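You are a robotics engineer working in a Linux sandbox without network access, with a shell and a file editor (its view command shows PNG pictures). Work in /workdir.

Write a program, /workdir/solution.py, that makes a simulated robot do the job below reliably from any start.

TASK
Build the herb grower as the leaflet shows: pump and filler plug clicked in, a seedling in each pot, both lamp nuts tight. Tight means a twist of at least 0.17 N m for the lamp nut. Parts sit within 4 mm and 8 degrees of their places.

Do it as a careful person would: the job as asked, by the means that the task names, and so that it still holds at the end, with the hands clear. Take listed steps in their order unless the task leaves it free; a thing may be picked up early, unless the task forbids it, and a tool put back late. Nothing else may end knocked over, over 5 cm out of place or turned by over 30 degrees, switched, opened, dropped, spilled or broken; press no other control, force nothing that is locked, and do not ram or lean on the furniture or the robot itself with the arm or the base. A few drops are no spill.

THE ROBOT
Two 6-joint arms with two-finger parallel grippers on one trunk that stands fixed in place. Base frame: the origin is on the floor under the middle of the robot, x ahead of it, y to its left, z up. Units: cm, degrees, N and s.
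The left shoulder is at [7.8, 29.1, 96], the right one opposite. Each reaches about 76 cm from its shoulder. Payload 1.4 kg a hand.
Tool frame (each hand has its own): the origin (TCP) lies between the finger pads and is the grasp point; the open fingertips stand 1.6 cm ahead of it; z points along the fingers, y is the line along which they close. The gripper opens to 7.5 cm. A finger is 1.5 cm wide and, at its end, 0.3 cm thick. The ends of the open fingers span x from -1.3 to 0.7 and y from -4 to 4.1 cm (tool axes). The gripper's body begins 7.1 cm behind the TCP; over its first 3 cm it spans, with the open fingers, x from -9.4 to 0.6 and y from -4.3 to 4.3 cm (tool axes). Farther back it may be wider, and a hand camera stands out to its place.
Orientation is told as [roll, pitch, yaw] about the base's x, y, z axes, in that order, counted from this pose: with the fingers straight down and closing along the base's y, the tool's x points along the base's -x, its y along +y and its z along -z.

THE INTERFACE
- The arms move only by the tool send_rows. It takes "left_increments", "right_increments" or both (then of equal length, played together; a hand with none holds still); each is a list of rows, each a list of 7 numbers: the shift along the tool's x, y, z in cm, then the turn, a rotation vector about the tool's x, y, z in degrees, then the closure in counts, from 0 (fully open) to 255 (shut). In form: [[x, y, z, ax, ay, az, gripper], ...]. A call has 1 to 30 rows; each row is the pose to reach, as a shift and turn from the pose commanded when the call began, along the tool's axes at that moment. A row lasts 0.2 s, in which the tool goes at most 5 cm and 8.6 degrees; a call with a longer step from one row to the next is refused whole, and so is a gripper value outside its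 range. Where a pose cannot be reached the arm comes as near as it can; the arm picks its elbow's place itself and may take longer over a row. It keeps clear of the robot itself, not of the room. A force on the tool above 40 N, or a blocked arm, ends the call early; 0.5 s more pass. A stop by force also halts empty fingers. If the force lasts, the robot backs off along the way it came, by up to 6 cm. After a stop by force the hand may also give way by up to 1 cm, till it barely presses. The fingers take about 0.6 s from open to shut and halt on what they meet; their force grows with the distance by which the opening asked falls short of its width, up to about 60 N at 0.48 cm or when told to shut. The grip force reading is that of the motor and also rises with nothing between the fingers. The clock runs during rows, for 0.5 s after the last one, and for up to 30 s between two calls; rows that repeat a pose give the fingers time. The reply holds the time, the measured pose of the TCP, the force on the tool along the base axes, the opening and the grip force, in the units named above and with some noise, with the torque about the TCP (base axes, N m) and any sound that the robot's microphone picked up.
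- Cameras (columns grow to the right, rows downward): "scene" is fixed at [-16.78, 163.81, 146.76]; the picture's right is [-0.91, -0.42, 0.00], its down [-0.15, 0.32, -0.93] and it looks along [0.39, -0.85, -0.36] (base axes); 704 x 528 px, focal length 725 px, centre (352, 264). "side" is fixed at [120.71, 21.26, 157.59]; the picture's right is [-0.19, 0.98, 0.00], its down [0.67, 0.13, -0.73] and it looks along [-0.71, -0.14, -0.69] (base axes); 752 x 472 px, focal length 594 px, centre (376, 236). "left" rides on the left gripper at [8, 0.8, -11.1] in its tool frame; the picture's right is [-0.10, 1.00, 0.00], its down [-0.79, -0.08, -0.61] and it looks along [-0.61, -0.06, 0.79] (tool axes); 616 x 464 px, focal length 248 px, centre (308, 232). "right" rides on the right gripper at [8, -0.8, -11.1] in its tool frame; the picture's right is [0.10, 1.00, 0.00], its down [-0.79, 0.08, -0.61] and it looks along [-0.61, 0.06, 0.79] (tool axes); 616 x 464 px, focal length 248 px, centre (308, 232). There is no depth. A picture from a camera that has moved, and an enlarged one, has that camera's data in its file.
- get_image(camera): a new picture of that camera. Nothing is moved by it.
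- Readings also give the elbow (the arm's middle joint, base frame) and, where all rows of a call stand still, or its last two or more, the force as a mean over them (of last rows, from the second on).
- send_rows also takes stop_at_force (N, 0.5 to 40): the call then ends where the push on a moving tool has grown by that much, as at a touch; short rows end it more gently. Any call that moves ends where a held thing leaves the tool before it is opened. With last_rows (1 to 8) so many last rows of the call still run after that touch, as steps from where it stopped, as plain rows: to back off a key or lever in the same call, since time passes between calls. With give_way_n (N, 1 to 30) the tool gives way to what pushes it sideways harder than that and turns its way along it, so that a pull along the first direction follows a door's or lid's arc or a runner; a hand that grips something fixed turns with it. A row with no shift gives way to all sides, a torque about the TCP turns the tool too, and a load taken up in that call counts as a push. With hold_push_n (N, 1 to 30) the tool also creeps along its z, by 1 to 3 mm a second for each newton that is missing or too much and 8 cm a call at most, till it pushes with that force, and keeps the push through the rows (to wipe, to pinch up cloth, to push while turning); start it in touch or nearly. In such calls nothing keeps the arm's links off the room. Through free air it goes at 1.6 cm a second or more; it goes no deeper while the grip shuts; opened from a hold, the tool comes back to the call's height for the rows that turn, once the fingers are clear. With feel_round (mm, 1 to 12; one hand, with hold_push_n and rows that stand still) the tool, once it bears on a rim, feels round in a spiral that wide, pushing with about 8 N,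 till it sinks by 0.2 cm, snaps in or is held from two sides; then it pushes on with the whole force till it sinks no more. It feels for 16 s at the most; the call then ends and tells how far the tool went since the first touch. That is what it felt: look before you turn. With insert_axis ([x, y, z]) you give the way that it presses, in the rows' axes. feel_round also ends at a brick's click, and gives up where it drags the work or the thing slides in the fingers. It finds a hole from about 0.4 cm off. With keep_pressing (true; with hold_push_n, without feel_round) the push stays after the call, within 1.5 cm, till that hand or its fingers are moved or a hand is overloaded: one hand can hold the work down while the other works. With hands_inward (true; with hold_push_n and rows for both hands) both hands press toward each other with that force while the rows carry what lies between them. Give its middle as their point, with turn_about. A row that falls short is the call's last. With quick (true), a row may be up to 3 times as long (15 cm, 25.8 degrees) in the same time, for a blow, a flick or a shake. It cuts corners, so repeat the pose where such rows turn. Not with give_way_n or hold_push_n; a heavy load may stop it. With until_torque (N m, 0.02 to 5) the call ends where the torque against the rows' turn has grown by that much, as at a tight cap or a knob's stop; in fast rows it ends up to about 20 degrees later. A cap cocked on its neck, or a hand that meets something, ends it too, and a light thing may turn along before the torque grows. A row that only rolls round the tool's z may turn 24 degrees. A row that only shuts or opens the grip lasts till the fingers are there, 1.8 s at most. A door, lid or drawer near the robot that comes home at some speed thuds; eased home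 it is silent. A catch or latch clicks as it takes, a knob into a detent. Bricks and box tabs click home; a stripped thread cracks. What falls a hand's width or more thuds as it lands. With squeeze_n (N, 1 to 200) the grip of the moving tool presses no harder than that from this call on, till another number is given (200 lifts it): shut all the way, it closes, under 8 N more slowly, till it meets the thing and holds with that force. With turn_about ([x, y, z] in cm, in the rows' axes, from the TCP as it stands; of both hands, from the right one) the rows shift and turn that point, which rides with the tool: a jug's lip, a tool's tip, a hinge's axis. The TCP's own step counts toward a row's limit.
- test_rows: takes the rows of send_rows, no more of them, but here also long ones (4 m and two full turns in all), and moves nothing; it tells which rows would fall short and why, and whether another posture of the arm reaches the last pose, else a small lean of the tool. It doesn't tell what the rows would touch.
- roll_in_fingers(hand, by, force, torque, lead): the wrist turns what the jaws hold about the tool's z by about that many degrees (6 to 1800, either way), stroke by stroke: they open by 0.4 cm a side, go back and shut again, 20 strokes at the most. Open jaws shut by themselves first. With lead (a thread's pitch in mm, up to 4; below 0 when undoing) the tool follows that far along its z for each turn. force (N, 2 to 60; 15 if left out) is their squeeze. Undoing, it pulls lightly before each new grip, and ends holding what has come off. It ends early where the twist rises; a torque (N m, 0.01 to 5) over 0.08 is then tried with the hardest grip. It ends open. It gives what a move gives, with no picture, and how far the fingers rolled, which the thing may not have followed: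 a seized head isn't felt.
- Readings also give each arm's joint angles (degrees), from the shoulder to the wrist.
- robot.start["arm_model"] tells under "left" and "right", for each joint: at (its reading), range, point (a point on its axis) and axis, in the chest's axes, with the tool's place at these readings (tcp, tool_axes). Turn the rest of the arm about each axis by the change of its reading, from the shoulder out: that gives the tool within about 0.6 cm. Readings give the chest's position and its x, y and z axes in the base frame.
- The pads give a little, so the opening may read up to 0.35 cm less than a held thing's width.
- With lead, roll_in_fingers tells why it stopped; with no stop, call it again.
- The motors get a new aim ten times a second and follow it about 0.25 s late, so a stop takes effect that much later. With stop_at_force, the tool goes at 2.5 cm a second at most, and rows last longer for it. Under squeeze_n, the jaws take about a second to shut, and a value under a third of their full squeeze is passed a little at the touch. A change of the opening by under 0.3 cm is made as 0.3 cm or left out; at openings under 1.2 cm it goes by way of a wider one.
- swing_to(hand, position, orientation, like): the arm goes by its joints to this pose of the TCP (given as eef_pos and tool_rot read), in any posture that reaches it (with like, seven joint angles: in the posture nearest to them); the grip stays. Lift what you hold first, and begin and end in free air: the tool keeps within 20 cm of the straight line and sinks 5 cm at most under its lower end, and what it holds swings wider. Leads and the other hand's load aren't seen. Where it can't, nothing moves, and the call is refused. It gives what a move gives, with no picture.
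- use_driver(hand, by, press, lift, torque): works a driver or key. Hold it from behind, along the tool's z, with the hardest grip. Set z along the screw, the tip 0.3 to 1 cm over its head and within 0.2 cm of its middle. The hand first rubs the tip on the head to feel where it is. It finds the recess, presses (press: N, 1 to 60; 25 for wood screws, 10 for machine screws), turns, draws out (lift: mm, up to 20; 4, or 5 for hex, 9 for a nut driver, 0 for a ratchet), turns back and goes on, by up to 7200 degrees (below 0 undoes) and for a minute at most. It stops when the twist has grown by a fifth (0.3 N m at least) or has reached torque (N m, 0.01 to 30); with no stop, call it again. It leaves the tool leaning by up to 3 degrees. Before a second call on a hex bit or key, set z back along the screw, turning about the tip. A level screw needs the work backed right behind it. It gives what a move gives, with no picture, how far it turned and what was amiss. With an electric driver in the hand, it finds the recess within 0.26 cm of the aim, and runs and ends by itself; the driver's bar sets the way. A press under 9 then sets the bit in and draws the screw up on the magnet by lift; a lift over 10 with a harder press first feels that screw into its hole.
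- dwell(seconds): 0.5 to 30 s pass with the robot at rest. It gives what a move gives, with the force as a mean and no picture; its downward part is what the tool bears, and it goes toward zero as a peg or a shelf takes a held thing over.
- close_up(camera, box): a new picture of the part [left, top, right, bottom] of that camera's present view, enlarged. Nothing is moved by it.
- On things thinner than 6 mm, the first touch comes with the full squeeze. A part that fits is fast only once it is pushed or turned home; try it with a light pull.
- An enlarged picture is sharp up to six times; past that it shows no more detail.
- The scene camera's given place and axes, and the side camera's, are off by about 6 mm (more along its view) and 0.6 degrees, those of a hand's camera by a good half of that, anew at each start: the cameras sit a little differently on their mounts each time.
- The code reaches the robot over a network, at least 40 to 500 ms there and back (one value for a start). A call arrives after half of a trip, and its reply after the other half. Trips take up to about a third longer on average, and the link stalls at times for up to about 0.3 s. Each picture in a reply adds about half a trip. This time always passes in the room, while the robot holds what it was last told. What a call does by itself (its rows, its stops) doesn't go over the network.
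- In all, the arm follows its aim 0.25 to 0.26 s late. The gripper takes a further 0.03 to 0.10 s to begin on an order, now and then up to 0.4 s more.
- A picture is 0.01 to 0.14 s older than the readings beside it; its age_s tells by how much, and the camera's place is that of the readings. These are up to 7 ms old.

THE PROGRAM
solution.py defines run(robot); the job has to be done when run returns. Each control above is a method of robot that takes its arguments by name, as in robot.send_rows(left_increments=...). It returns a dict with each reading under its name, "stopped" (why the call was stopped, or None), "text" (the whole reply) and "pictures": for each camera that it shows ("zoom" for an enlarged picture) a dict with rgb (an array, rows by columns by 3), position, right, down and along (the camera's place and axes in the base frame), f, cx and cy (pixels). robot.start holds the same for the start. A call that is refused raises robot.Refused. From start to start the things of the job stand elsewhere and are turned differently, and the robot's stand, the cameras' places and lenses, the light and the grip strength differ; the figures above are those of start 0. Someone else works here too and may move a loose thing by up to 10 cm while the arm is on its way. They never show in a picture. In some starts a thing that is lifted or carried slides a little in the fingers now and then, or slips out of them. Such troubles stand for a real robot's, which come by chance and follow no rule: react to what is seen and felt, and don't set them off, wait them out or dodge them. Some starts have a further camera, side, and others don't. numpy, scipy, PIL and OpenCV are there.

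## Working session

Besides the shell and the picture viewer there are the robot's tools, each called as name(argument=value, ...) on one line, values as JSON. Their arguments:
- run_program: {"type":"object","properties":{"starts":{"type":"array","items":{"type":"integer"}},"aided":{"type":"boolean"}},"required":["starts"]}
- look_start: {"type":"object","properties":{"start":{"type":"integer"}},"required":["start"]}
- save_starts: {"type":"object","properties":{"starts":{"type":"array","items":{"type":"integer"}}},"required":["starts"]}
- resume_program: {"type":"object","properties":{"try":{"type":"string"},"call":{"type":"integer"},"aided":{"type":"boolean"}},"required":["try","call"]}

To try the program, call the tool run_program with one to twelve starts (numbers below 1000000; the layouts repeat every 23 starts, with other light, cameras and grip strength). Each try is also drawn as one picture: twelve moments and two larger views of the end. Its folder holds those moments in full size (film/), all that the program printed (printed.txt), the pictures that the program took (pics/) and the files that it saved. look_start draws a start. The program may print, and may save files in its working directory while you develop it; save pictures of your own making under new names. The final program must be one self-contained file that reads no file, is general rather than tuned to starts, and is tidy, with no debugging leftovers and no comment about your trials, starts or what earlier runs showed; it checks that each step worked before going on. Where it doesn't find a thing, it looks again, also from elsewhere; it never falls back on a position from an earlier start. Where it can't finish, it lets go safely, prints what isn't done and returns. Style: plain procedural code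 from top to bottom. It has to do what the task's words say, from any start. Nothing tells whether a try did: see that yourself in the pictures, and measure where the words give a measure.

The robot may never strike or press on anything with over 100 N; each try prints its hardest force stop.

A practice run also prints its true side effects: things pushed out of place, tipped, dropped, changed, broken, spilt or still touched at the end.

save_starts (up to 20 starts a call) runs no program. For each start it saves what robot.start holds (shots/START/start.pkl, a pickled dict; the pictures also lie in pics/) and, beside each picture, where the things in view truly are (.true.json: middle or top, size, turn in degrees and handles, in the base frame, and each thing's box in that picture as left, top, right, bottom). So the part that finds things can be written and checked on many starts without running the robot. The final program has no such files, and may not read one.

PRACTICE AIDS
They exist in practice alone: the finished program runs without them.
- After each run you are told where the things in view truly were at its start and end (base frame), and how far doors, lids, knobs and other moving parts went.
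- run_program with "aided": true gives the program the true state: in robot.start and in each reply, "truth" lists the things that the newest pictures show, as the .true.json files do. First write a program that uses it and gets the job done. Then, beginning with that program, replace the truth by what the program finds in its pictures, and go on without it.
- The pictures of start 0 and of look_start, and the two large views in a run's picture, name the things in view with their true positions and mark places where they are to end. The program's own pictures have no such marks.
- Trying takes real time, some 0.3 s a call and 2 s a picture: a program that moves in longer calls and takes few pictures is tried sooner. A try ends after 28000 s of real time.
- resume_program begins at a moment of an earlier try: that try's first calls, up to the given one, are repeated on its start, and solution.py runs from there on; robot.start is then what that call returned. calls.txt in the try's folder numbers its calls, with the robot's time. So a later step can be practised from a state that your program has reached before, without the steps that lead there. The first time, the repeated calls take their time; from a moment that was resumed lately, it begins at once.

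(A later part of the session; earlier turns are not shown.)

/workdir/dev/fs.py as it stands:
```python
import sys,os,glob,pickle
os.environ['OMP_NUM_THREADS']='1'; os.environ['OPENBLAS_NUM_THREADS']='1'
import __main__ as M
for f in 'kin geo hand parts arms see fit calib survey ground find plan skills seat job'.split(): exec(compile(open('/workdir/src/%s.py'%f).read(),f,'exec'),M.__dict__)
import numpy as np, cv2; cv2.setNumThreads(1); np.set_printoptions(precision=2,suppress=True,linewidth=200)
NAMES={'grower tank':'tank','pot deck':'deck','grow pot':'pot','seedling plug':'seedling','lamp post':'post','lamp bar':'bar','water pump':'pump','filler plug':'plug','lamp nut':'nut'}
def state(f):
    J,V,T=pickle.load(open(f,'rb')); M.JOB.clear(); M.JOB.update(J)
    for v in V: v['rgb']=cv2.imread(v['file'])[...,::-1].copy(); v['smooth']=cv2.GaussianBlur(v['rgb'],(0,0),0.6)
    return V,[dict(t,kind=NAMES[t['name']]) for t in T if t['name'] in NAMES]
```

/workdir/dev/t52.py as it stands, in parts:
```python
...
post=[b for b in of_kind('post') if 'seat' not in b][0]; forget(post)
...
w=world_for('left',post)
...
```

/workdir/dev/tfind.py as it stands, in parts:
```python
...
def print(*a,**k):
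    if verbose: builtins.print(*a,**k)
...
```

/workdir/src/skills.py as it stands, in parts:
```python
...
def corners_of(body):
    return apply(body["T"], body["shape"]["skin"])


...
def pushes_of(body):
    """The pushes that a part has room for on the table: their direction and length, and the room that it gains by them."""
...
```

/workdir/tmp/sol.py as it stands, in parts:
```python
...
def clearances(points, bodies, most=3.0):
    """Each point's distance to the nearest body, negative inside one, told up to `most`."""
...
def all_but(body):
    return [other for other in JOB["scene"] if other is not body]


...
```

```bash
cd /workdir && ls && ls tmp | tail -30 && cat dev/build.sh && wc -l src/*.py solution.py && diff -r src tmp/src_bak13 | head -220
```

```text
__pycache__
dev
pics
runs
shots
solution.py
src
start0
tmp
sol.py
sol048.py
soldev.py
src_bak1
src_bak10
src_bak11
src_bak12
src_bak13
src_bak2
src_bak3
src_bak4
src_bak5
src_bak6
src_bak7
src_bak8
src_bak9
stands.pkl
str16.pkl
str17.pkl
str3.pkl
str4.pkl
t.py
t_a.py
t_arc.py
t_b.py
t_post.py
tfind1.log
tfind2.log
v137.png
v180.png
#!/bin/bash
# usage: build.sh [dev file replacing job's run]
cd /workdir; : > tmp/sol.py
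for f in kin geo hand parts arms see fit calib survey ground find plan skills seat job; do [ -f src/$f.py ] && cat src/$f.py >> tmp/sol.py; done
if [ "$1" = final ]; then grep -v '# DEV$' tmp/sol.py > solution.py; else cat tmp/sol.py "$@" dev/wrap.py > solution.py; fi
python -m py_compile solution.py; wc -l solution.py
   178 src/arms.py
   130 src/calib.py
   215 src/find.py
   125 src/fit.py
   125 src/geo.py
   135 src/ground.py
    44 src/hand.py
   215 src/job.py
   154 src/kin.py
    36 src/parts.py
   330 src/plan.py
   323 src/seat.py
    84 src/see.py
   522 src/skills.py
    20 src/survey.py
  2580 solution.py
  5216 total
diff -r src/plan.py tmp/src_bak13/plan.py
31c31
<     return min(least, clearances(near, movers, most).min()) if len(near) and least > -0.5 else least
---
>     return min(least, clearances(near, movers, most).min()) if len(near) and least > 0 else least
diff -r src/skills.py tmp/src_bak13/skills.py
387,408c387,397
< def pushes_of(body):
<     """The pushes that a part has room for on the table: their direction and length, and the room that it gains by them."""
<     corners = corners_of(body)
<     others = [other for other in all_but(body) if corners_of(other)[:, 2].max() > corners[:, 2].min() + 0.5]
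<     axes = [turn(heading * UP)[0] for heading in range(0, 180, 30)] if is_round(body) else body["T"][:3, :3].T
<     ways = [side * unit(axis * [1, 1, 0]) for axis in axes if abs(axis[2]) < 0.7 for side in (-1, 1)]
<     for way, far in itertools.product(ways, (2, 4) if is_round(body) else (2, 4, 7, 11)):
<         now, *then = (clearances(corners + by * way, others, 4) for by in range(far + 2))
<         beyond = middle_of(body) + (far + 8) * way
<         if np.min(then) > min(now.min(), 0.6) - 0.3 and cv2.pointPolygonTest(rim_of("table"), beyond[:2], False) > 0:
<             yield way, far, then[-1].mean() - now.mean()
< 
< 
< def nudge(bodies):
<     """Push one of some parts toward free room, so that the fingers can get at it. Gives that part, or the first if none can be pushed."""
<     plans = []
<     for body in bodies:
<         middle = np.maximum(middle_of(body), [-np.inf, -np.inf, JOB["mat"] + 0.55])
<         for way, far, gain in pushes_of(body):
<             back = ((corners_of(body) - middle) @ way).min()
<             tools = np.array([pose(middle + (back + by) * way) @ HOOKS for by in (-0.7, far / 3, far)])
<             tools[..., :3, 3] -= np.outer([(apply(hook, TIP + PAD * UP) @ way).max() for hook in HOOKS], way)
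---
> def nudge(body):
>     """Push a part a little way toward free room on the table, so that it comes to lie otherwise."""
>     middle, plans = middle_of(body), []
>     middle[2] = max(middle[2], JOB["mat"] + 0.55)
>     floors = ("table", "mat") if corners_of(body)[:, 2].min() > JOB["mat"] - 0.4 else ("table",)
>     others = [other for other in all_but(body) if other["kind"] not in floors]
>     for way in (turn(heading * UP)[0] for heading in range(0, 360, 30)):
>         back = ((corners_of(body) - middle) @ way).min()
>         room = clearances(corners_of(body) + 2.5 * way, others, 4).min()
>         if room > 0.3 and clearances(np.r_[(middle + 10 * way)[:2], JOB["table"]][None], of_kind("table"))[0] < 0.1:
>             tools = np.array([pose(middle + (back + by) * way) @ HOOKS for by in (-1.4, 1.6)])
410,412c399,401
<                 cost = awkwardness(hand, tools).mean(0) + 10 * (HOOKS[:, :3, 2] @ way) ** 2 + far / 3 - 10 * gain + CHANCE.uniform(0, 4)
<                 plans += [(cost[i], hand, tools[:, i], body) for i in np.argsort(cost)[:18:3]]
<     for cost, hand, tools, body in sorted(plans, key=lambda plan: plan[0]):
---
>                 cost = awkwardness(hand, tools).sum(0) + 20 * (HOOKS[:, :3, 2] @ way) ** 2 + CHANCE.uniform(0, 10) - 3 * room
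>                 plans += [(cost[i], hand, tools[:, i]) for i in np.argsort(cost)[:6]]
>     for cost, hand, tools in sorted(plans, key=lambda plan: plan[0]):
414c403
<         if cost < np.inf and all(crowding(hand, tool, 4, 0, world) < np.inf for tool in tools):
---
>         if cost < np.inf and sum(crowding(hand, tool, 4, 0, world) for tool in tools) < np.inf:
418,420c407,408
<             drag(hand, tools[0], tools[-1])
<             return body
<     return bodies[0]
---
>             drag(hand, *tools)
>             return
517,520c505,507
<             place = middle_of(nudge(loose) if JOB["attempt"] else loose[0])
<             for body in loose:
<                 if math.dist(middle_of(body), place) < 8:
<                     lose(body)
---
>             if JOB["attempt"]:
>                 nudge(loose[0])
>             lose(loose[0])
```

```bash
cd /workdir && sed -n 330,522p src/skills.py && cat dev/t52.py
```

```text
def set_down_anywhere(hand):
    """Put a load down at the nearest free place that the hand can get to, else where it came from, else with one edge first."""
    arm, body = ARMS[hand], ARMS[hand]["load"]
    kind = body["kind"]

    def cost(rest):
        return awkwardness(hand, rest @ spins_of(kind) @ inv(arm["grasp"])).min() + math.dist(rest[:3, 3], arm["T"][:3, 3]) / 8
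    for rest in (rest for tipped in (0, 20, 45) for rest in sorted(free_rests(body, 80, tipped), key=cost)[:15] + arm["sources"]):
        with contextlib.suppress(Trouble):
            set_down(hand, rest)
        if not (arm["load"] and grips(hand, kind)):
            break
    if arm["load"]:
        raise Trouble("the %s can't be put down" % kind)


def put_aside(body, away_from):
    for rest in free_rests(body, 60):
        plan = clearances(rest[None, :3, 3], away_from + grower(), 10)[0] > 9 and rest[2, 2] > 0.9 and plan_moves(body, rest, [])
        if plan and plan[3] < 25:
            pick(plan[0], body, plan[1])
            set_down(plan[0], rest)
            return


def clear_site(tank):
    """Move aside each nut that would be hard to get at once the lamp stands."""
    lamp = [dict(kind="lamp", shape=SHAPES[kind], T=tank["T"] @ pose([x, 0, height]))
            for kind, _, places, height, _ in STEPS if kind in ("post", "bar") for x in places]
    for nut in of_kind("nut"):
        now = plan_moves(nut, nut["T"], [])
        JOB["scene"] += lamp
        then = plan_moves(nut, nut["T"], [])
        del JOB["scene"][-len(lamp):]
        say('site', middle_of(nut), now and now[3], then and then[3])  # DEV
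        if now and (not then or then[3] > max(now[3] + 8, 30)):
            put_aside(nut, [dict(tank, T=shifted(tank["T"], 10 * unit(tank["T"][:3, 3] * [1, 1, 0])))])


# ---------------------------------------------------------------- fetching parts, also those that lie awkwardly

# Tool poses that put the shut fingertips on the origin.
HOOKS = np.array([pose(R=tool_turn(*angles)) @ pose(-1.55 * UP)
                  for angles in itertools.product(range(-120, 121, 15), range(0, 51, 10), range(-50, 51, 10))])


def drag(hand, behind, beyond):
    """Lower the shut fingers behind a part and move them across, taking it along."""
    home_in(hand, shifted(behind, 1.4 * UP), 0.2, 1)
    home_in(hand, behind, 0.2, 2)
    glide(hand, shifted(beyond, np.clip(glide(hand, beyond, 0.7)[:3], -1.2, 1.2) * [1, 1, 0.5]))
    say('pulled', miss_of(hand, beyond), ARMS[hand]["force"])  # DEV
    glide(hand, between(beyond, behind, 0.2))
    lift(hand, 4)


def pushes_of(body):
    """The pushes that a part has room for on the table: their direction and length, and the room that it gains by them."""
    corners = corners_of(body)
    others = [other for other in all_but(body) if corners_of(other)[:, 2].max() > corners[:, 2].min() + 0.5]
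    axes = [turn(heading * UP)[0] for heading in range(0, 180, 30)] if is_round(body) else body["T"][:3, :3].T
    ways = [side * unit(axis * [1, 1, 0]) for axis in axes if abs(axis[2]) < 0.7 for side in (-1, 1)]
    for way, far in itertools.product(ways, (2, 4) if is_round(body) else (2, 4, 7, 11)):
        now, *then = (clearances(corners + by * way, others, 4) for by in range(far + 2))
        beyond = middle_of(body) + (far + 8) * way
        if np.min(then) > min(now.min(), 0.6) - 0.3 and cv2.pointPolygonTest(rim_of("table"), beyond[:2], False) > 0:
            yield way, far, then[-1].mean() - now.mean()


def nudge(bodies):
    """Push one of some parts toward free room, so that the fingers can get at it. Gives that part, or the first if none can be pushed."""
    plans = []
    for body in bodies:
        middle = np.maximum(middle_of(body), [-np.inf, -np.inf, JOB["mat"] + 0.55])
        for way, far, gain in pushes_of(body):
            back = ((corners_of(body) - middle) @ way).min()
            tools = np.array([pose(middle + (back + by) * way) @ HOOKS for by in (-0.7, far / 3, far)])
            tools[..., :3, 3] -= np.outer([(apply(hook, TIP + PAD * UP) @ way).max() for hook in HOOKS], way)
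            for hand in HANDS:
                cost = awkwardness(hand, tools).mean(0) + 10 * (HOOKS[:, :3, 2] @ way) ** 2 + far / 3 - 10 * gain + CHANCE.uniform(0, 4)
                plans += [(cost[i], hand, tools[:, i], body) for i in np.argsort(cost)[:18:3]]
    for cost, hand, tools, body in sorted(plans, key=lambda plan: plan[0]):
        world = world_with(hand, body, shifted(body["T"], -10 * UP))
        if cost < np.inf and all(crowding(hand, tool, 4, 0, world) < np.inf for tool in tools):
            say('nudge', hand, cost, tools[:, :3, 3].ravel(), tools[0, :3, 2])  # DEV
            park(other_of(hand))
            hover(hand, tools[0], 4, 0.2)
            drag(hand, tools[0], tools[-1])
            return body
    return bodies[0]


def plan_draw(bar, seat):
    """How best to hook the shut fingers behind the bar and draw it nearer: the hand, its two poses and the bar's last one."""
    others = world_of([body for body in JOB["scene"] if body["kind"] not in ("table", "mat", "bar", "nut")], [])
    T, plans = bar["T"], []
    far = np.sign(T[:2, 1] @ T[:2, 3])
    for x in (-14.5, 0, 14.5):
        for pull in range(2, 11):
            way = -far * pull
            drawn = T @ (about(np.array([-0.6 * x, 0, 0]), np.degrees(way / (1.6 * x)) * UP) if x else pose([0, way, 0]))
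            if room_of([dict(bar, T=drawn)], others) < 0.2:
                break
            plan = plan_moves(bar, seat, [], drawn)
            tools = np.array([pose(apply(T, [x, far * y, 0.55])) @ HOOKS for y in (3.3, 2.7 - pull)])
            for hand in HANDS:
                cost = awkwardness(hand, tools).sum(0) + 20 * (HOOKS[:, :3, 2] @ T[:3, 1]) ** 2
                plans += [((plan[3] if plan else 70) + cost[i] / 2 - 2 * pull, hand, tools[:, i], drawn) for i in np.argsort(cost)[:6]]
    for cost, hand, tools, drawn in sorted(plans, key=lambda plan: plan[0]):
        world = world_with(hand, bar, shifted(T, -2 * UP))
        if cost < np.inf and sum(crowding(hand, tool, 4, 0, world) for tool in tools) < np.inf:
            print('   draw', round(cost, 1), hand, tools[:, :3, 3].ravel(), tools[0, :3, 2], turn_of(drawn @ inv(T)), joints_for(hand, tools[0]).round())  # DEV
            return hand, *tools, drawn
    return None


def draw_bar(bar, hand, behind, near, drawn):
    swept = [dict(bar, T=between(bar["T"], drawn, share)) for share in (0.3, 0.7, 1)]
    for nut in of_kind("nut"):
        if clearances(middle_of(nut)[None], swept, 5)[0] < 4:
            put_aside(nut, swept)
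    park(other_of(hand))
    hover(hand, behind, 4, 0.2)
    before = bar["T"]
    sight(hand, bar)
    if max(np.divide(gap(before, bar["T"]), (0.5, 2))) > 1:
        return
    drag(hand, behind, near)
    bar["T"] = drawn
    refit([take(hand)], [alone(bar, 1.5, 1.5, 0.03, 0.1, 0.1, 6)], (2.5, 1.5, 0.8, 0.4, 0.2))


def draw_tank(tank):
    """Slide the grower toward the robot by its sockets, one after the other, to make room behind it."""
    far = np.sign(tank["T"][:2, 1] @ tank["T"][:2, 3])
    others = world_of([body for body in JOB["scene"] if "seat" not in body and body["kind"] not in ("table", "mat")], [])
    goals = (tank["T"] @ pose([x, -far * y, 0]) for y in (4, 2.5) for x in (0, 2.5, -2.5, 5, -5))
    goal = next((goal for goal in goals if room_of([dict(tank, T=goal)], others) > 0.4), None)
    if goal is None:
        raise Trouble("there is no room to get at the bar")
    for socket in np.outer(SOCKETS, [1.03, 0, 0]) + 4 * UP:
        holds = [pose(socket, tool_turn(*angles)) @ pose(-PAD * UP)
                 for angles in itertools.product((0, 180), range(-60, 61, 10), (0, -12, 12))]
        ways = [(awkwardness(hand, goal @ hold) + crowding(hand, tank["T"] @ hold, 4, 4.5, world), hand, hold)
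                for hand in HANDS for world in [world_with(hand, tank, tank["T"])] for hold in holds]
        cost, hand, hold = min(ways, key=lambda way: way[0])
        if cost == np.inf:
            continue
        park(other_of(hand))
        hover(hand, tank["T"] @ hold, 4, 4.5)
        track_grower(look([hand], corners_of(tank), 3))
        home_in(hand, tank["T"] @ hold, 0.2)
        set_fingers(hand, 3.3)
        glide(hand, shifted(goal @ hold, np.clip(glide(hand, goal @ hold, 0.5)[:3], -1.2, 1.2) * [1, 1, 0]), 0.5)
        say('slid', hand, hold[:3, 2], miss_of(hand, goal @ hold), ARMS[hand]["force"])  # DEV
        glide(hand, ARMS[hand]["T"])
        set_fingers(hand, 4.5)
        lift(hand, 4)
        find_grower(tank)


def bring(kind, seat):
    """Get a loose part into a hand so that it can be put on a seat, by way of other places if need be. Gives the hand."""
    for _ in range(9):
        loose = sorted((body for body in of_kind(kind) if "seat" not in body), key=lambda body: math.dist(middle_of(body), seat[:3, 3]))
        plans = [(*plan, body) for body in loose for plan in [plan_moves(body, seat, [])] if plan]
        for count, body in enumerate(loose * 2):
            if all(plan[3] > (100 if kind == "bar" else 48 if count else 32) for plan in plans):
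                plans += [(*plan, body) for plan in [plan_moves(body, seat, free_rests(body))] if plan]
        if plans:
            hand, T, rest, cost, body = min(plans, key=lambda plan: plan[3])
            say('take', kind, hand, cost, middle_of(body), 'tilt %d' % angle(body["T"][:3, 2], UP), 'tool', T[:3, 2], 'rest', rest is not None and rest[:3, 3])  # DEV
            pick(hand, body, T)
            if rest is None:
                return hand
            set_down(hand, rest)
        elif kind == "bar" and loose[0]["square"]:
            draw = plan_draw(loose[0], seat)
            if draw:
                draw_bar(loose[0], *draw)
            else:
                draw_tank(*of_kind("tank"))
                raise Trouble("the tank stood too near the bar")
        elif JOB["grace"] < 0.75:
            JOB["grace"] += 0.1
        elif loose:
            place = middle_of(nudge(loose) if JOB["attempt"] else loose[0])
            for body in loose:
                if math.dist(middle_of(body), place) < 8:
                    lose(body)
            break
    raise Trouble("no way was found to get the %s to its seat" % kind)
import sys,time,json; sys.path.insert(0,'/workdir/dev')
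from fs import *
say=lambda *a:0; truly=lambda *a:''
ims=[]
def shot(views,lines):
    for v in views:
        im=v['rgb'][...,::-1].copy()
        for l in lines:
            if l['view'] is v:
                for q,g in zip(project(v,apply(l['body']['T'],l['local']))[0],l['off']<2): cv2.circle(im,(int(q[0]),int(q[1])),1,(255,255,0) if g else (0,0,255),-1)
        ims.append(im)
J,A=pickle.load(open('/workdir/runs/071_start159/state_459.pkl','rb')); JOB.update(J,reply={'time':0}); ARMS.update(A)
d='/workdir/runs/070_start159'
C=[l.split() for l in open(d+'/calls.txt')]; P=[int(c[0]) for c in C if c[3] in('get_image','close_up')]
F=dict(zip(P,[f for f in sorted(glob.glob(d+'/pics/*.png'),key=lambda f:int(os.path.basename(f).split('_')[0])) if not os.path.basename(f).startswith('000')]))
def view(n,hand='left'):
    p=json.load(open(F[n][:-3]+'json')); p['rgb']=cv2.imread(F[n])[...,::-1].copy(); arm=ARMS[hand]
    read=camera_read(p)@inv(arm['mount']); q=joints_for(hand,read); true=q+joint_errors(hand,q,np.zeros(6))[0]
    arm.update(q=q,true=true,read=read,width=2.85); arm['mend']=chain(hand,true)[0]@inv(chain(hand,q)[0]); arm['T']=arm['mend']@read
    class R:
        def get_image(s,camera): return {'pictures':{camera:p}}
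    JOB['robot']=R(); v=take(hand); v['T']=arm['T']; v['true']=true; return v
post=[b for b in of_kind('post') if 'seat' not in b][0]; forget(post)
V=[view(n) for n in (479,481,483,485)]; find_parts(V); post=JOB['scene'][-1]; print(post['kind'],middle_of(post),post['T'][:3,2],post['square'])
v=view(488); print('hover',v['T'][:3,3],v['T'][:3,2],v['T'][:3,1],v['true'],'tank',of_kind('tank')[0]['T'][:3,3])
refit([v],[alone(post,.4,.4,.03,1,1,4)],(0.9,0.5,0.25,0.12)); print(middle_of(post),post['T'][:3,2],post['match'],post['weakest'])
w=world_for('left',post)
for dx in (0,.75,1.5):
  for s in (0,.25,.5,.75,1):
    T=shifted(v['T'],s*np.array([dx,0,-5])); H=hand_bodies('left',T,2.88); print(dx,s,[round(room_of([h],world_of(grower(),[])),2) for h in H],leeway(joints_for('left',T)).round())
v=view(499); print('after',v['T'][:3,3],v['T'][:3,2],v['T'][:3,1],v['true'])
post['T']=shifted(post['T'],np.array([1.3,0,0])); refit([v],[alone(post,.4,.4,.03,1,1,4)],(0.9,0.5,0.25,0.12)); print(middle_of(post),post['match'])
cv2.imwrite('/workdir/tmp/m.png',np.hstack(ims))
post['T']=shifted(post['T'],np.array([-1.42+float(sys.argv[1]),-.17+float(sys.argv[2]),0])); tank=of_kind('tank')[0]
seat=[s for s in steps_left() if s[0]=='post'][0]; seat=seat[1]['T']@seat[2]
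park=hover=lambda *a:0; say=print
def drag(hand,a,b): global mv; mv=b[:3,3]-a[:3,3]; mv-=1.4*unit(mv); print('closing axis',a[:3,1])
JOB['grace']=.8
for k in range(4):
    t=time.time(); p=plan_moves(post,seat,free_rests(post)); print('plan',p and (p[3],p[1][:3,3],p[1][:3,2]),time.time()-t)
    if p: print([round(room_of([h],world_of(grower(),[])),2) for h in hand_bodies(p[0],p[1],2.88)]); break
    mv=0*UP; nudge([post]); post['T']=shifted(post['T'],mv); print(middle_of(post))
```

```bash
cd /workdir && cat src/job.py && sed -n 1,110p src/plan.py
```

```text
# ---------------------------------------------------------------- getting to know the table

def find_ground(views):
    points = calibrate(views)
    note(JOB["reply"])
    table = find_table(views, points)
    JOB["scene"] = of_kind("trunk") + [table, find_board(points, table)]
    learn_gains(views, JOB["wood"], WOOD_RGB, 35)
    JOB["scene"] += find_fittings(views)


def look_at(spot, toward=UP):
    """A view of a spot from about a direction, in a list that is empty if there is none to be had."""
    hand = nearer_hand(spot)
    with contextlib.suppress(Trouble):
        park(other_of(hand))
    return [take(hand)] if aim(hand, spot, 23, toward) else []


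def sweep(count):
    """Views of spots that zigzag along the mat."""
    spots = [(x, 8 * (-1) ** i - 3, JOB["mat"] + 5) for i, x in enumerate(np.linspace(-46, 46, count))]
    return [view for spot in apply(of_kind("mat")[0]["T"], spots) for view in look_at(spot)]


def get_to_know():
    """Learn the arms' faults and find everything, by a look round and then closer looks all over the mat."""
    views = survey()
    find_ground(views)
    JOB["scene"].append(dict(of_kind("mat")[0], kind="unknown", shape=shape(solid(block(60, 25, JOB["mat"], JOB["mat"] + 7)))))
    views += sweep(14)
    find_ground(views)
    find_parts(views)
    if missing(COUNTS):
        views += sweep(11)
        find_parts(views)
    if missing(["tank"]):
        raise Trouble("the tank can't be found")
    of_kind("tank")[0].update(seat=pose(), fast=True)
    for hand in HANDS:
        face_tank(hand)
        with contextlib.suppress(Trouble):
            park(hand)
    say('found', *['\n   %s m%.2f w%.2f %d %s' % (b["kind"], b["match"], b["weakest"], b["square"], truly(b, JOB["robot"].start.get("truth"))) for b in of_kind(*COUNTS)])  # DEV


def circle(place):
    """Views from several sides of the table under a place, and of the place itself if it is high above it."""
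    spots = [np.r_[place[:2], JOB["mat"] + 5]] * 4 + [place] * 2 * int(place[2] > JOB["mat"] + 12)
    return [view for i, spot in enumerate(spots) for view in look_at(spot, 1.8 * UP + turn([0, 0, 90 * i + 35 * JOB["attempt"]])[0])]


def look_for(kind):
    """Look for a missing part: round the place where it was lost, which the arms keep clear of, then all over the mat."""
    wanted, views = len(missing([kind])), []
    lost = JOB["lost"].get(kind, *of_kind("tank"))
    ghost = dict(kind="unknown", shape=lost["shape"], T=lost["T"])
    for wider in (False, True):
        if len(missing([kind])) == wanted:
            JOB["scene"].append(ghost)
            try:
                views += sweep(9 + JOB["attempt"] % 4) if wider else circle(middle_of(lost))
            finally:
                forget(ghost)
            find_parts(views)
        if len(missing([kind])) == wanted:
            find_fallen(views, kind, middle_of(lost))
    say('looked', len(views), 'missing', missing(COUNTS), JOB["scene"][-1]["kind"], truly(JOB["scene"][-1]))  # DEV
    if all("seat" in body for body in of_kind(kind)):
        raise Trouble("the %s can't be found" % kind)


def find_grower(tank):
    """Find the grower after it has been moved, by fitting it from many poses round its last one."""
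    for hand in HANDS:
        park(hand)
    last, results, views = tank["T"], [], look(JOB["lenses"], corners_of(tank), 13)
    for x, y, yaw in itertools.product(range(-8, 9, 4), range(-8, 9, 4), (-20, 0, 20)):
        tank["T"] = last @ pose([x, y, 0], turn(yaw * UP))
        refit(views, [whole_grower(20)], (3, 1.8, 1, 0.5, 0.25), True)
        results.append((sum(body["seen"] * body["weakest"] for body in grower()), tank["T"]))
    say('grower', *['%d %s' % (r[0], r[1][:2, 3]) for r in sorted(results, key=lambda r: -r[0])[:12]])  # DEV
    tank["T"] = max(results, key=lambda result: result[0])[1]
    refit(views, [whole_grower()])
    if has_moved():
        tank["T"] = last
        whole_grower()
        raise Trouble("the tank can't be found")
    for hand in HANDS:
        face_tank(hand)


def watch_grower():
    """See that the grower stands where it did, and that no part has come off it."""
    tank = of_kind("tank")[0]
    views = look(HANDS, np.vstack([corners_of(body) for body in grower()]), 3)
    track_grower(views)
    refit(views, [whole_grower()], (0.3, 0.15))
    say('WATCH', *['%s %d %.2f %.2f |' % (b["kind"], b["seen"], b["match"], b["weakest"]) for b in grower()])  # DEV
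    if has_moved():
        find_grower(tank)
        return
    for body in [body for body in grower() if is_gone(body) and "fast" not in body]:
        check_seat(body, tank, body["seat"])


# ---------------------------------------------------------------- the job

# The leaflet's steps: the part, the part that takes it, its places along that part, its height on it and how it is put.
STEPS = (("pump", "tank", (0,), 0.77, snap_in), ("deck", "tank", (0,), 5.3, insert), ("plug", "deck", (0,), 2.47, snap_in),
         ("pot", "deck", POT_HOLES, -2.15, drop_in), ("seedling", "pot", (0,), 0.33, drop_in),
         ("post", "tank", SOCKETS, 2.4, insert), ("bar", "tank", (0,), 17.35, hang_bar), ("nut", "post", (0,), 16.23, start_nut))


def part_on(kind, host, seat):
    """The part that has been put on a seat, or an empty one."""
    return next((body for body in of_kind(kind) if "seat" in body and gap(body["T"], host["T"] @ seat)[0] < 2), {})


def is_done(body):
    """Whether a part is on its seat and, if it is a nut, tight."""
    return "seat" in body and (body["kind"] != "nut" or "fast" in body)


def steps_left():
    """What is still to be done on the parts that are in place, in order. Of like seats, the farthest from their parts come first."""
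    steps = []
    for kind, host_kind, places, height, put in STEPS:
        source = np.mean([middle_of(body) for body in of_kind(kind, "tank")], axis=0)
        seats = [(host, pose([x, 0, height])) for host in of_kind(host_kind) if "seat" in host for x in places]
        seats.sort(key=lambda pair: -math.dist((pair[0]["T"] @ pair[1])[:3, 3], source))
        steps += [(kind, host, seat, put) for host, seat in seats if not is_done(part_on(kind, host, seat))]
    return steps


def recover():
    """Take stock after a trouble and draw the hands back."""
    for hand, arm in ARMS.items():
        if arm["load"]:
            ask("dwell", seconds=1)
            if not grips(hand, arm["load"]["kind"]):
                lose(arm["load"])
                let_go(hand, 0, False)
        elif arm["counts"] > counts_for(arm["width"] - 0.5):
            set_fingers(hand, arm["width"] + 1.4)
        if room_at(hand, arm["true"], arm["width"], world_for(hand), carried_by(hand)) < 2.5:
            lift(hand, 4)


def empty_hands(kept_kind=None):
    for hand, arm in ARMS.items():
        if arm["load"] and arm["load"]["kind"] != kept_kind:
            set_down_anywhere(hand)


def seat_part(kind, host, seat, put):
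    """Fetch a part, put it on its seat and check it there. One that is still held is set down and taken anew every other time."""
    empty_hands(kind if JOB["attempt"] % 2 else None)
    hand = next((hand for hand in HANDS if ARMS[hand]["load"]), None)
    if not hand:
        if missing([kind]):
            look_for(kind)
            for body in of_kind(kind) if kind not in ("pump", "plug") else ():
                place = shifted(seat, np.clip((inv(host["T"] @ seat) @ body["T"])[2, 3], 0, THREAD * (kind == "nut")) * UP)
                if "seat" not in body and gap(body["T"], host["T"] @ place)[0] < 0.6 and body["T"][2, 2] > 0.98:
                    return check_seat(body, host, place)
        if kind == "post":
            clear_site(host)
        hand = bring(kind, host["T"] @ (leaning(host, seat) if kind == "bar" else seat))
    keep('holding ' + kind)  # DEV
    JOB["tries"][hand] += 1
    return check_seat(ARMS[hand]["load"], host, put(hand, host, seat))


def build():
    """Go through the steps, trying again after whatever goes wrong."""
    for _ in range(70):
        try:
            keep('STEP')  # DEV
            if JOB["attempt"]:
                recover()
            watch_grower()
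            if not steps_left():
                return
            kind, host, seat, put = steps_left()[0]
            body = part_on(kind, host, seat) or seat_part(kind, host, seat, put)
            if kind == "nut":
                screw_down(body, host, seat)
            begin_step()
        except (Trouble, JOB["robot"].Refused) as trouble:
            say('TROUBLE', trouble)  # DEV
            print("Trouble:", trouble)
            JOB["attempt"] += 1
            if JOB["attempt"] == 12:
                raise
    raise Trouble("parts keep coming off")


def run(robot):
    resumed(robot)  # DEV
    begin(robot)
    try:
        get_to_know()
        build()
        twists = " and ".join("%.2f" % nut["twist"] for nut in of_kind("nut"))
        print("Done: the grower is built, and the twist on its nuts read %s N m." % twists)
    except Exception as trouble:
        undone = [kind for kind, *_ in STEPS if sum(map(is_done, of_kind(kind))) < COUNTS[kind]]
        print("Not done: %s, because %s." % (", ".join(undone), trouble))
    for action, *arguments in ((recover,), (empty_hands,), (park, "left"), (park, "right")):
        with contextlib.suppress(Trouble, robot.Refused):
            action(*arguments)
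    say('END', len(steps_left())); final_truth()  # DEV


# ---------------------------------------------------------------- keeping clear of things

CHANCE = np.random.default_rng(0)


def world_of(bodies, other_arm):
    return dict(bodies=bodies, skin=np.vstack([apply(body["T"], body["shape"]["skin"]) for body in bodies]), other=other_arm)


def world_for(hand, *but):
    """What an arm has to keep clear of: the scene and the other arm, less its own load and some bodies."""
    bodies = [body for body in JOB["scene"] if all(body is not other for other in (ARMS[hand]["load"], *but))]
    return world_of(bodies, robot_bodies(other_of(hand)))


def other_of(hand):
    return HANDS[hand == "left"]


def carried_by(hand):
    return ARMS[hand]["load"] and (ARMS[hand]["load"], ARMS[hand]["grasp"])


def room_of(movers, world, most=2.5):
    """The least distance from some bodies to a world, told up to `most`."""
    points = np.vstack([apply(body["T"], body["shape"]["skin"]) for body in movers])
    near = world["skin"][np.all((world["skin"] > points.min(0) - most) & (world["skin"] < points.max(0) + most), axis=1)]
    least = clearances(points, world["bodies"], most).min()
    return min(least, clearances(near, movers, most).min()) if len(near) and least > -0.5 else least


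def room_at(hand, q, width, world, carried=None, most=2.5):
    """How clear of a world an arm is, with a body and its place in the tool's frame if it carries one.

    The fingers, whose shape and place are known best, may come nearer than the rest."""
    arm = arm_bodies(hand, q, width)
    load = [dict(carried[0], T=arm[0]["T"] @ carried[1])] if carried else []
    least = most
    for movers, grace in ((arm[:1] + load, 0), (arm[1:3], JOB["grace"]), (arm[5:], -0.5), (arm[4:5], -0.5)):
        least = min(least, room_of(movers, world, least - grace) + grace)
        if least < 0.4:
            return least
    points = np.vstack([apply(body["T"], body["shape"]["skin"][::3]) for body in arm + load])
    return clearances(points, world["other"], least + 5).min() - 5


def raised(q, by):
    return np.clip(q + [0, -by, 0, 0.7 * by, 0, 0], np.minimum(q, JOINT_LOW + 8), np.maximum(q, JOINT_HIGH - 8))


def route(hand, goal, width):
    """A clear path of joint angles from where an arm is to a goal, where its fingers are to have a width, or None.

    Branches are grown from both ends till they meet."""
    arm, world = ARMS[hand], world_for(hand)
    ends, widths = [arm["true"], goal], [arm["width"], width]
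    places = np.array([chain(hand, q)[0][:3, 3] for q in ends])
    rooms = np.array([room_at(hand, *end, world, carried_by(hand)) for end in zip(ends, widths)])
    nearest = min(9, *map(outreach, ends)) - 1

    def clear(q):
        distances = np.linalg.norm(places - chain(hand, q)[0][:3, 3], axis=1)
        needed = min(2.0, *(np.minimum(rooms, 0.7 * rooms) - 0.1 + 0.15 * distances))
        return outreach(q) > nearest and room_at(hand, q, widths[distances.argmin()], world, carried_by(hand)) > needed

    def free(a, b):
        return all(map(clear, CHANCE.permutation(by_joints(hand, a, b, 1.5, 5))))
    trees = [[[end]] for end in ends]
    for count in range(1, 700):
        tree, other = trees[count % 2], trees[1 - count % 2]
        if count < 8:
            branch = [tree[0][0], raised(tree[0][0], (0, 6, 14, 26)[count // 2])]
        else:
            stem, spread = tree[CHANCE.integers(len(tree), size=2).max()], CHANCE.uniform(2, 14)
            q = raised(stem[-1], spread) + CHANCE.normal(0, spread, 6) * [0.6, 0.6, 1, 1, 1.5, 2]
            branch = stem + [np.clip(q, np.minimum(stem[-1], JOINT_LOW + 12), np.maximum(stem[-1], JOINT_HIGH - 12))]
        if free(*branch[-2:]):
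            tree.append(branch)
            for rest in sorted(other, key=lambda rest: np.linalg.norm(rest[-1] - branch[-1]))[:4]:
                if free(branch[-1], rest[-1]):
                    return shortened(hand, (branch + rest[::-1])[::1 - 2 * (count % 2)], free)
    return None


def shortened(hand, stops, free):
    """The path through some joint angles, leaving out those that it can freely do without."""
    path = []
    while len(stops) > 1:
        skip = next(i for i in range(len(stops) - 1, 0, -1) if i == 1 or free(stops[0], stops[i]))
        path, stops = path + by_joints(hand, stops[0], stops[skip]) + [stops[skip]], stops[skip:]
    return path


def path_through(hand, poses):
    path = [reach(hand, T, 0.5) for T in poses]
    if any(q is None for q in path):
        raise Trouble("a pose is out of the %s arm's reach" % hand)
    return path


def strain(q):
    """A cost for joints that are near the ends of their ranges, endless beyond them."""
    spare = leeway(q)
    cost = 4 * (ramp(spare, np.array([10, 10, 30, 15, 15, 15]), 0) ** 2).sum(-1)
    return np.where((spare.min(-1) > 3) & (outreach(q) > 7), cost, np.inf)


def viewpoints(hand, point, distance, toward):
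```

```bash
cd /workdir && cat > /tmp/add.py <<'EOF'
print('pushes', [(w.round(2), f, round(g,2)) for w,f,g in pushes_of(post)])
c=corners_of(post); print('now', clearances(c,[o for o in all_but(post) if corners_of(o)[:,2].max()>c[:,2].min()+.5],4).round(2))
print('tank', tank['T'].round(2)); print('post', post['T'].round(2))
EOF
cat dev/t52.py /tmp/add.py > dev/t53.py; timeout 500 python dev/t53.py 1.0 6 | tail -n +24
```

```text
plan None 2.3040261268615723
[40.69 41.82 75.48]
plan None 2.269925117492676
[40.69 41.82 75.48]
plan None 2.4345486164093018
[40.69 41.82 75.48]
plan None 2.4378814697265625
[40.69 41.82 75.48]
pushes [(array([-1.  , -0.07,  0.  ]), 2, np.float64(2.56)), (array([-1.  , -0.07,  0.  ]), 4, np.float64(2.74)), (array([ 0.07, -1.  , -0.  ]), 2, np.float64(-0.18)), (array([ 0.07, -1.  , -0.  ]), 4, np.float64(-0.28)), (array([ 0.07, -1.  , -0.  ]), 7, np.float64(-0.16)), (array([-0.07,  1.  ,  0.  ]), 2, np.float64(0.18)), (array([-0.07,  1.  ,  0.  ]), 4, np.float64(0.3)), (array([-0.07,  1.  ,  0.  ]), 7, np.float64(0.53)), (array([-0.07,  1.  ,  0.  ]), 11, np.float64(1.19))]
now [0.17 0.21 0.19 0.26 0.31 0.28 0.36 0.4  0.37 0.45 0.5  0.47 0.54 0.59 0.56 0.64 0.68 0.66 0.73 0.78 0.75 0.83 0.87 0.84 0.92 0.97 0.94 1.01 1.06 1.07 0.65 1.79 1.84 1.67 1.88 1.92 1.43 1.47 1.51
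 1.56 1.61 1.65 1.7  1.75 1.8  1.84 1.89 1.94 1.98 2.03 2.08 2.12 2.17 2.22 2.27 2.31 2.33 1.42 1.47 1.47 1.52 1.55 1.87 1.93 1.6  1.97 2.   1.49 1.98 2.03 2.08 2.1  0.17 0.13 0.23 0.28 0.22 0.33
 0.37 0.32 0.42 0.47 0.41 0.51 0.56 0.51 0.61 0.66 0.6  0.7  0.75 0.69 0.8  0.84 0.79 0.89 0.94 0.88 0.98 1.03 0.98 1.07 1.04 1.7  1.73 1.78 1.73 1.83 1.43 1.47 1.51 1.56 1.61 1.65 1.7  1.75 1.8
 1.84 1.89 1.94 1.98 2.03 2.08 2.13 2.17 2.22 2.27 2.31 2.33]
tank [[-0.01 -1.   -0.   46.96]
 [ 1.   -0.01  0.   42.71]
 [-0.   -0.    1.   74.79]
 [ 0.    0.    0.    1.  ]]
post [[-0.   -1.   -0.07 41.26]
 [ 0.   -0.07  1.   33.26]
 [-1.    0.    0.   75.48]
 [ 0.    0.    0.    1.  ]]
```

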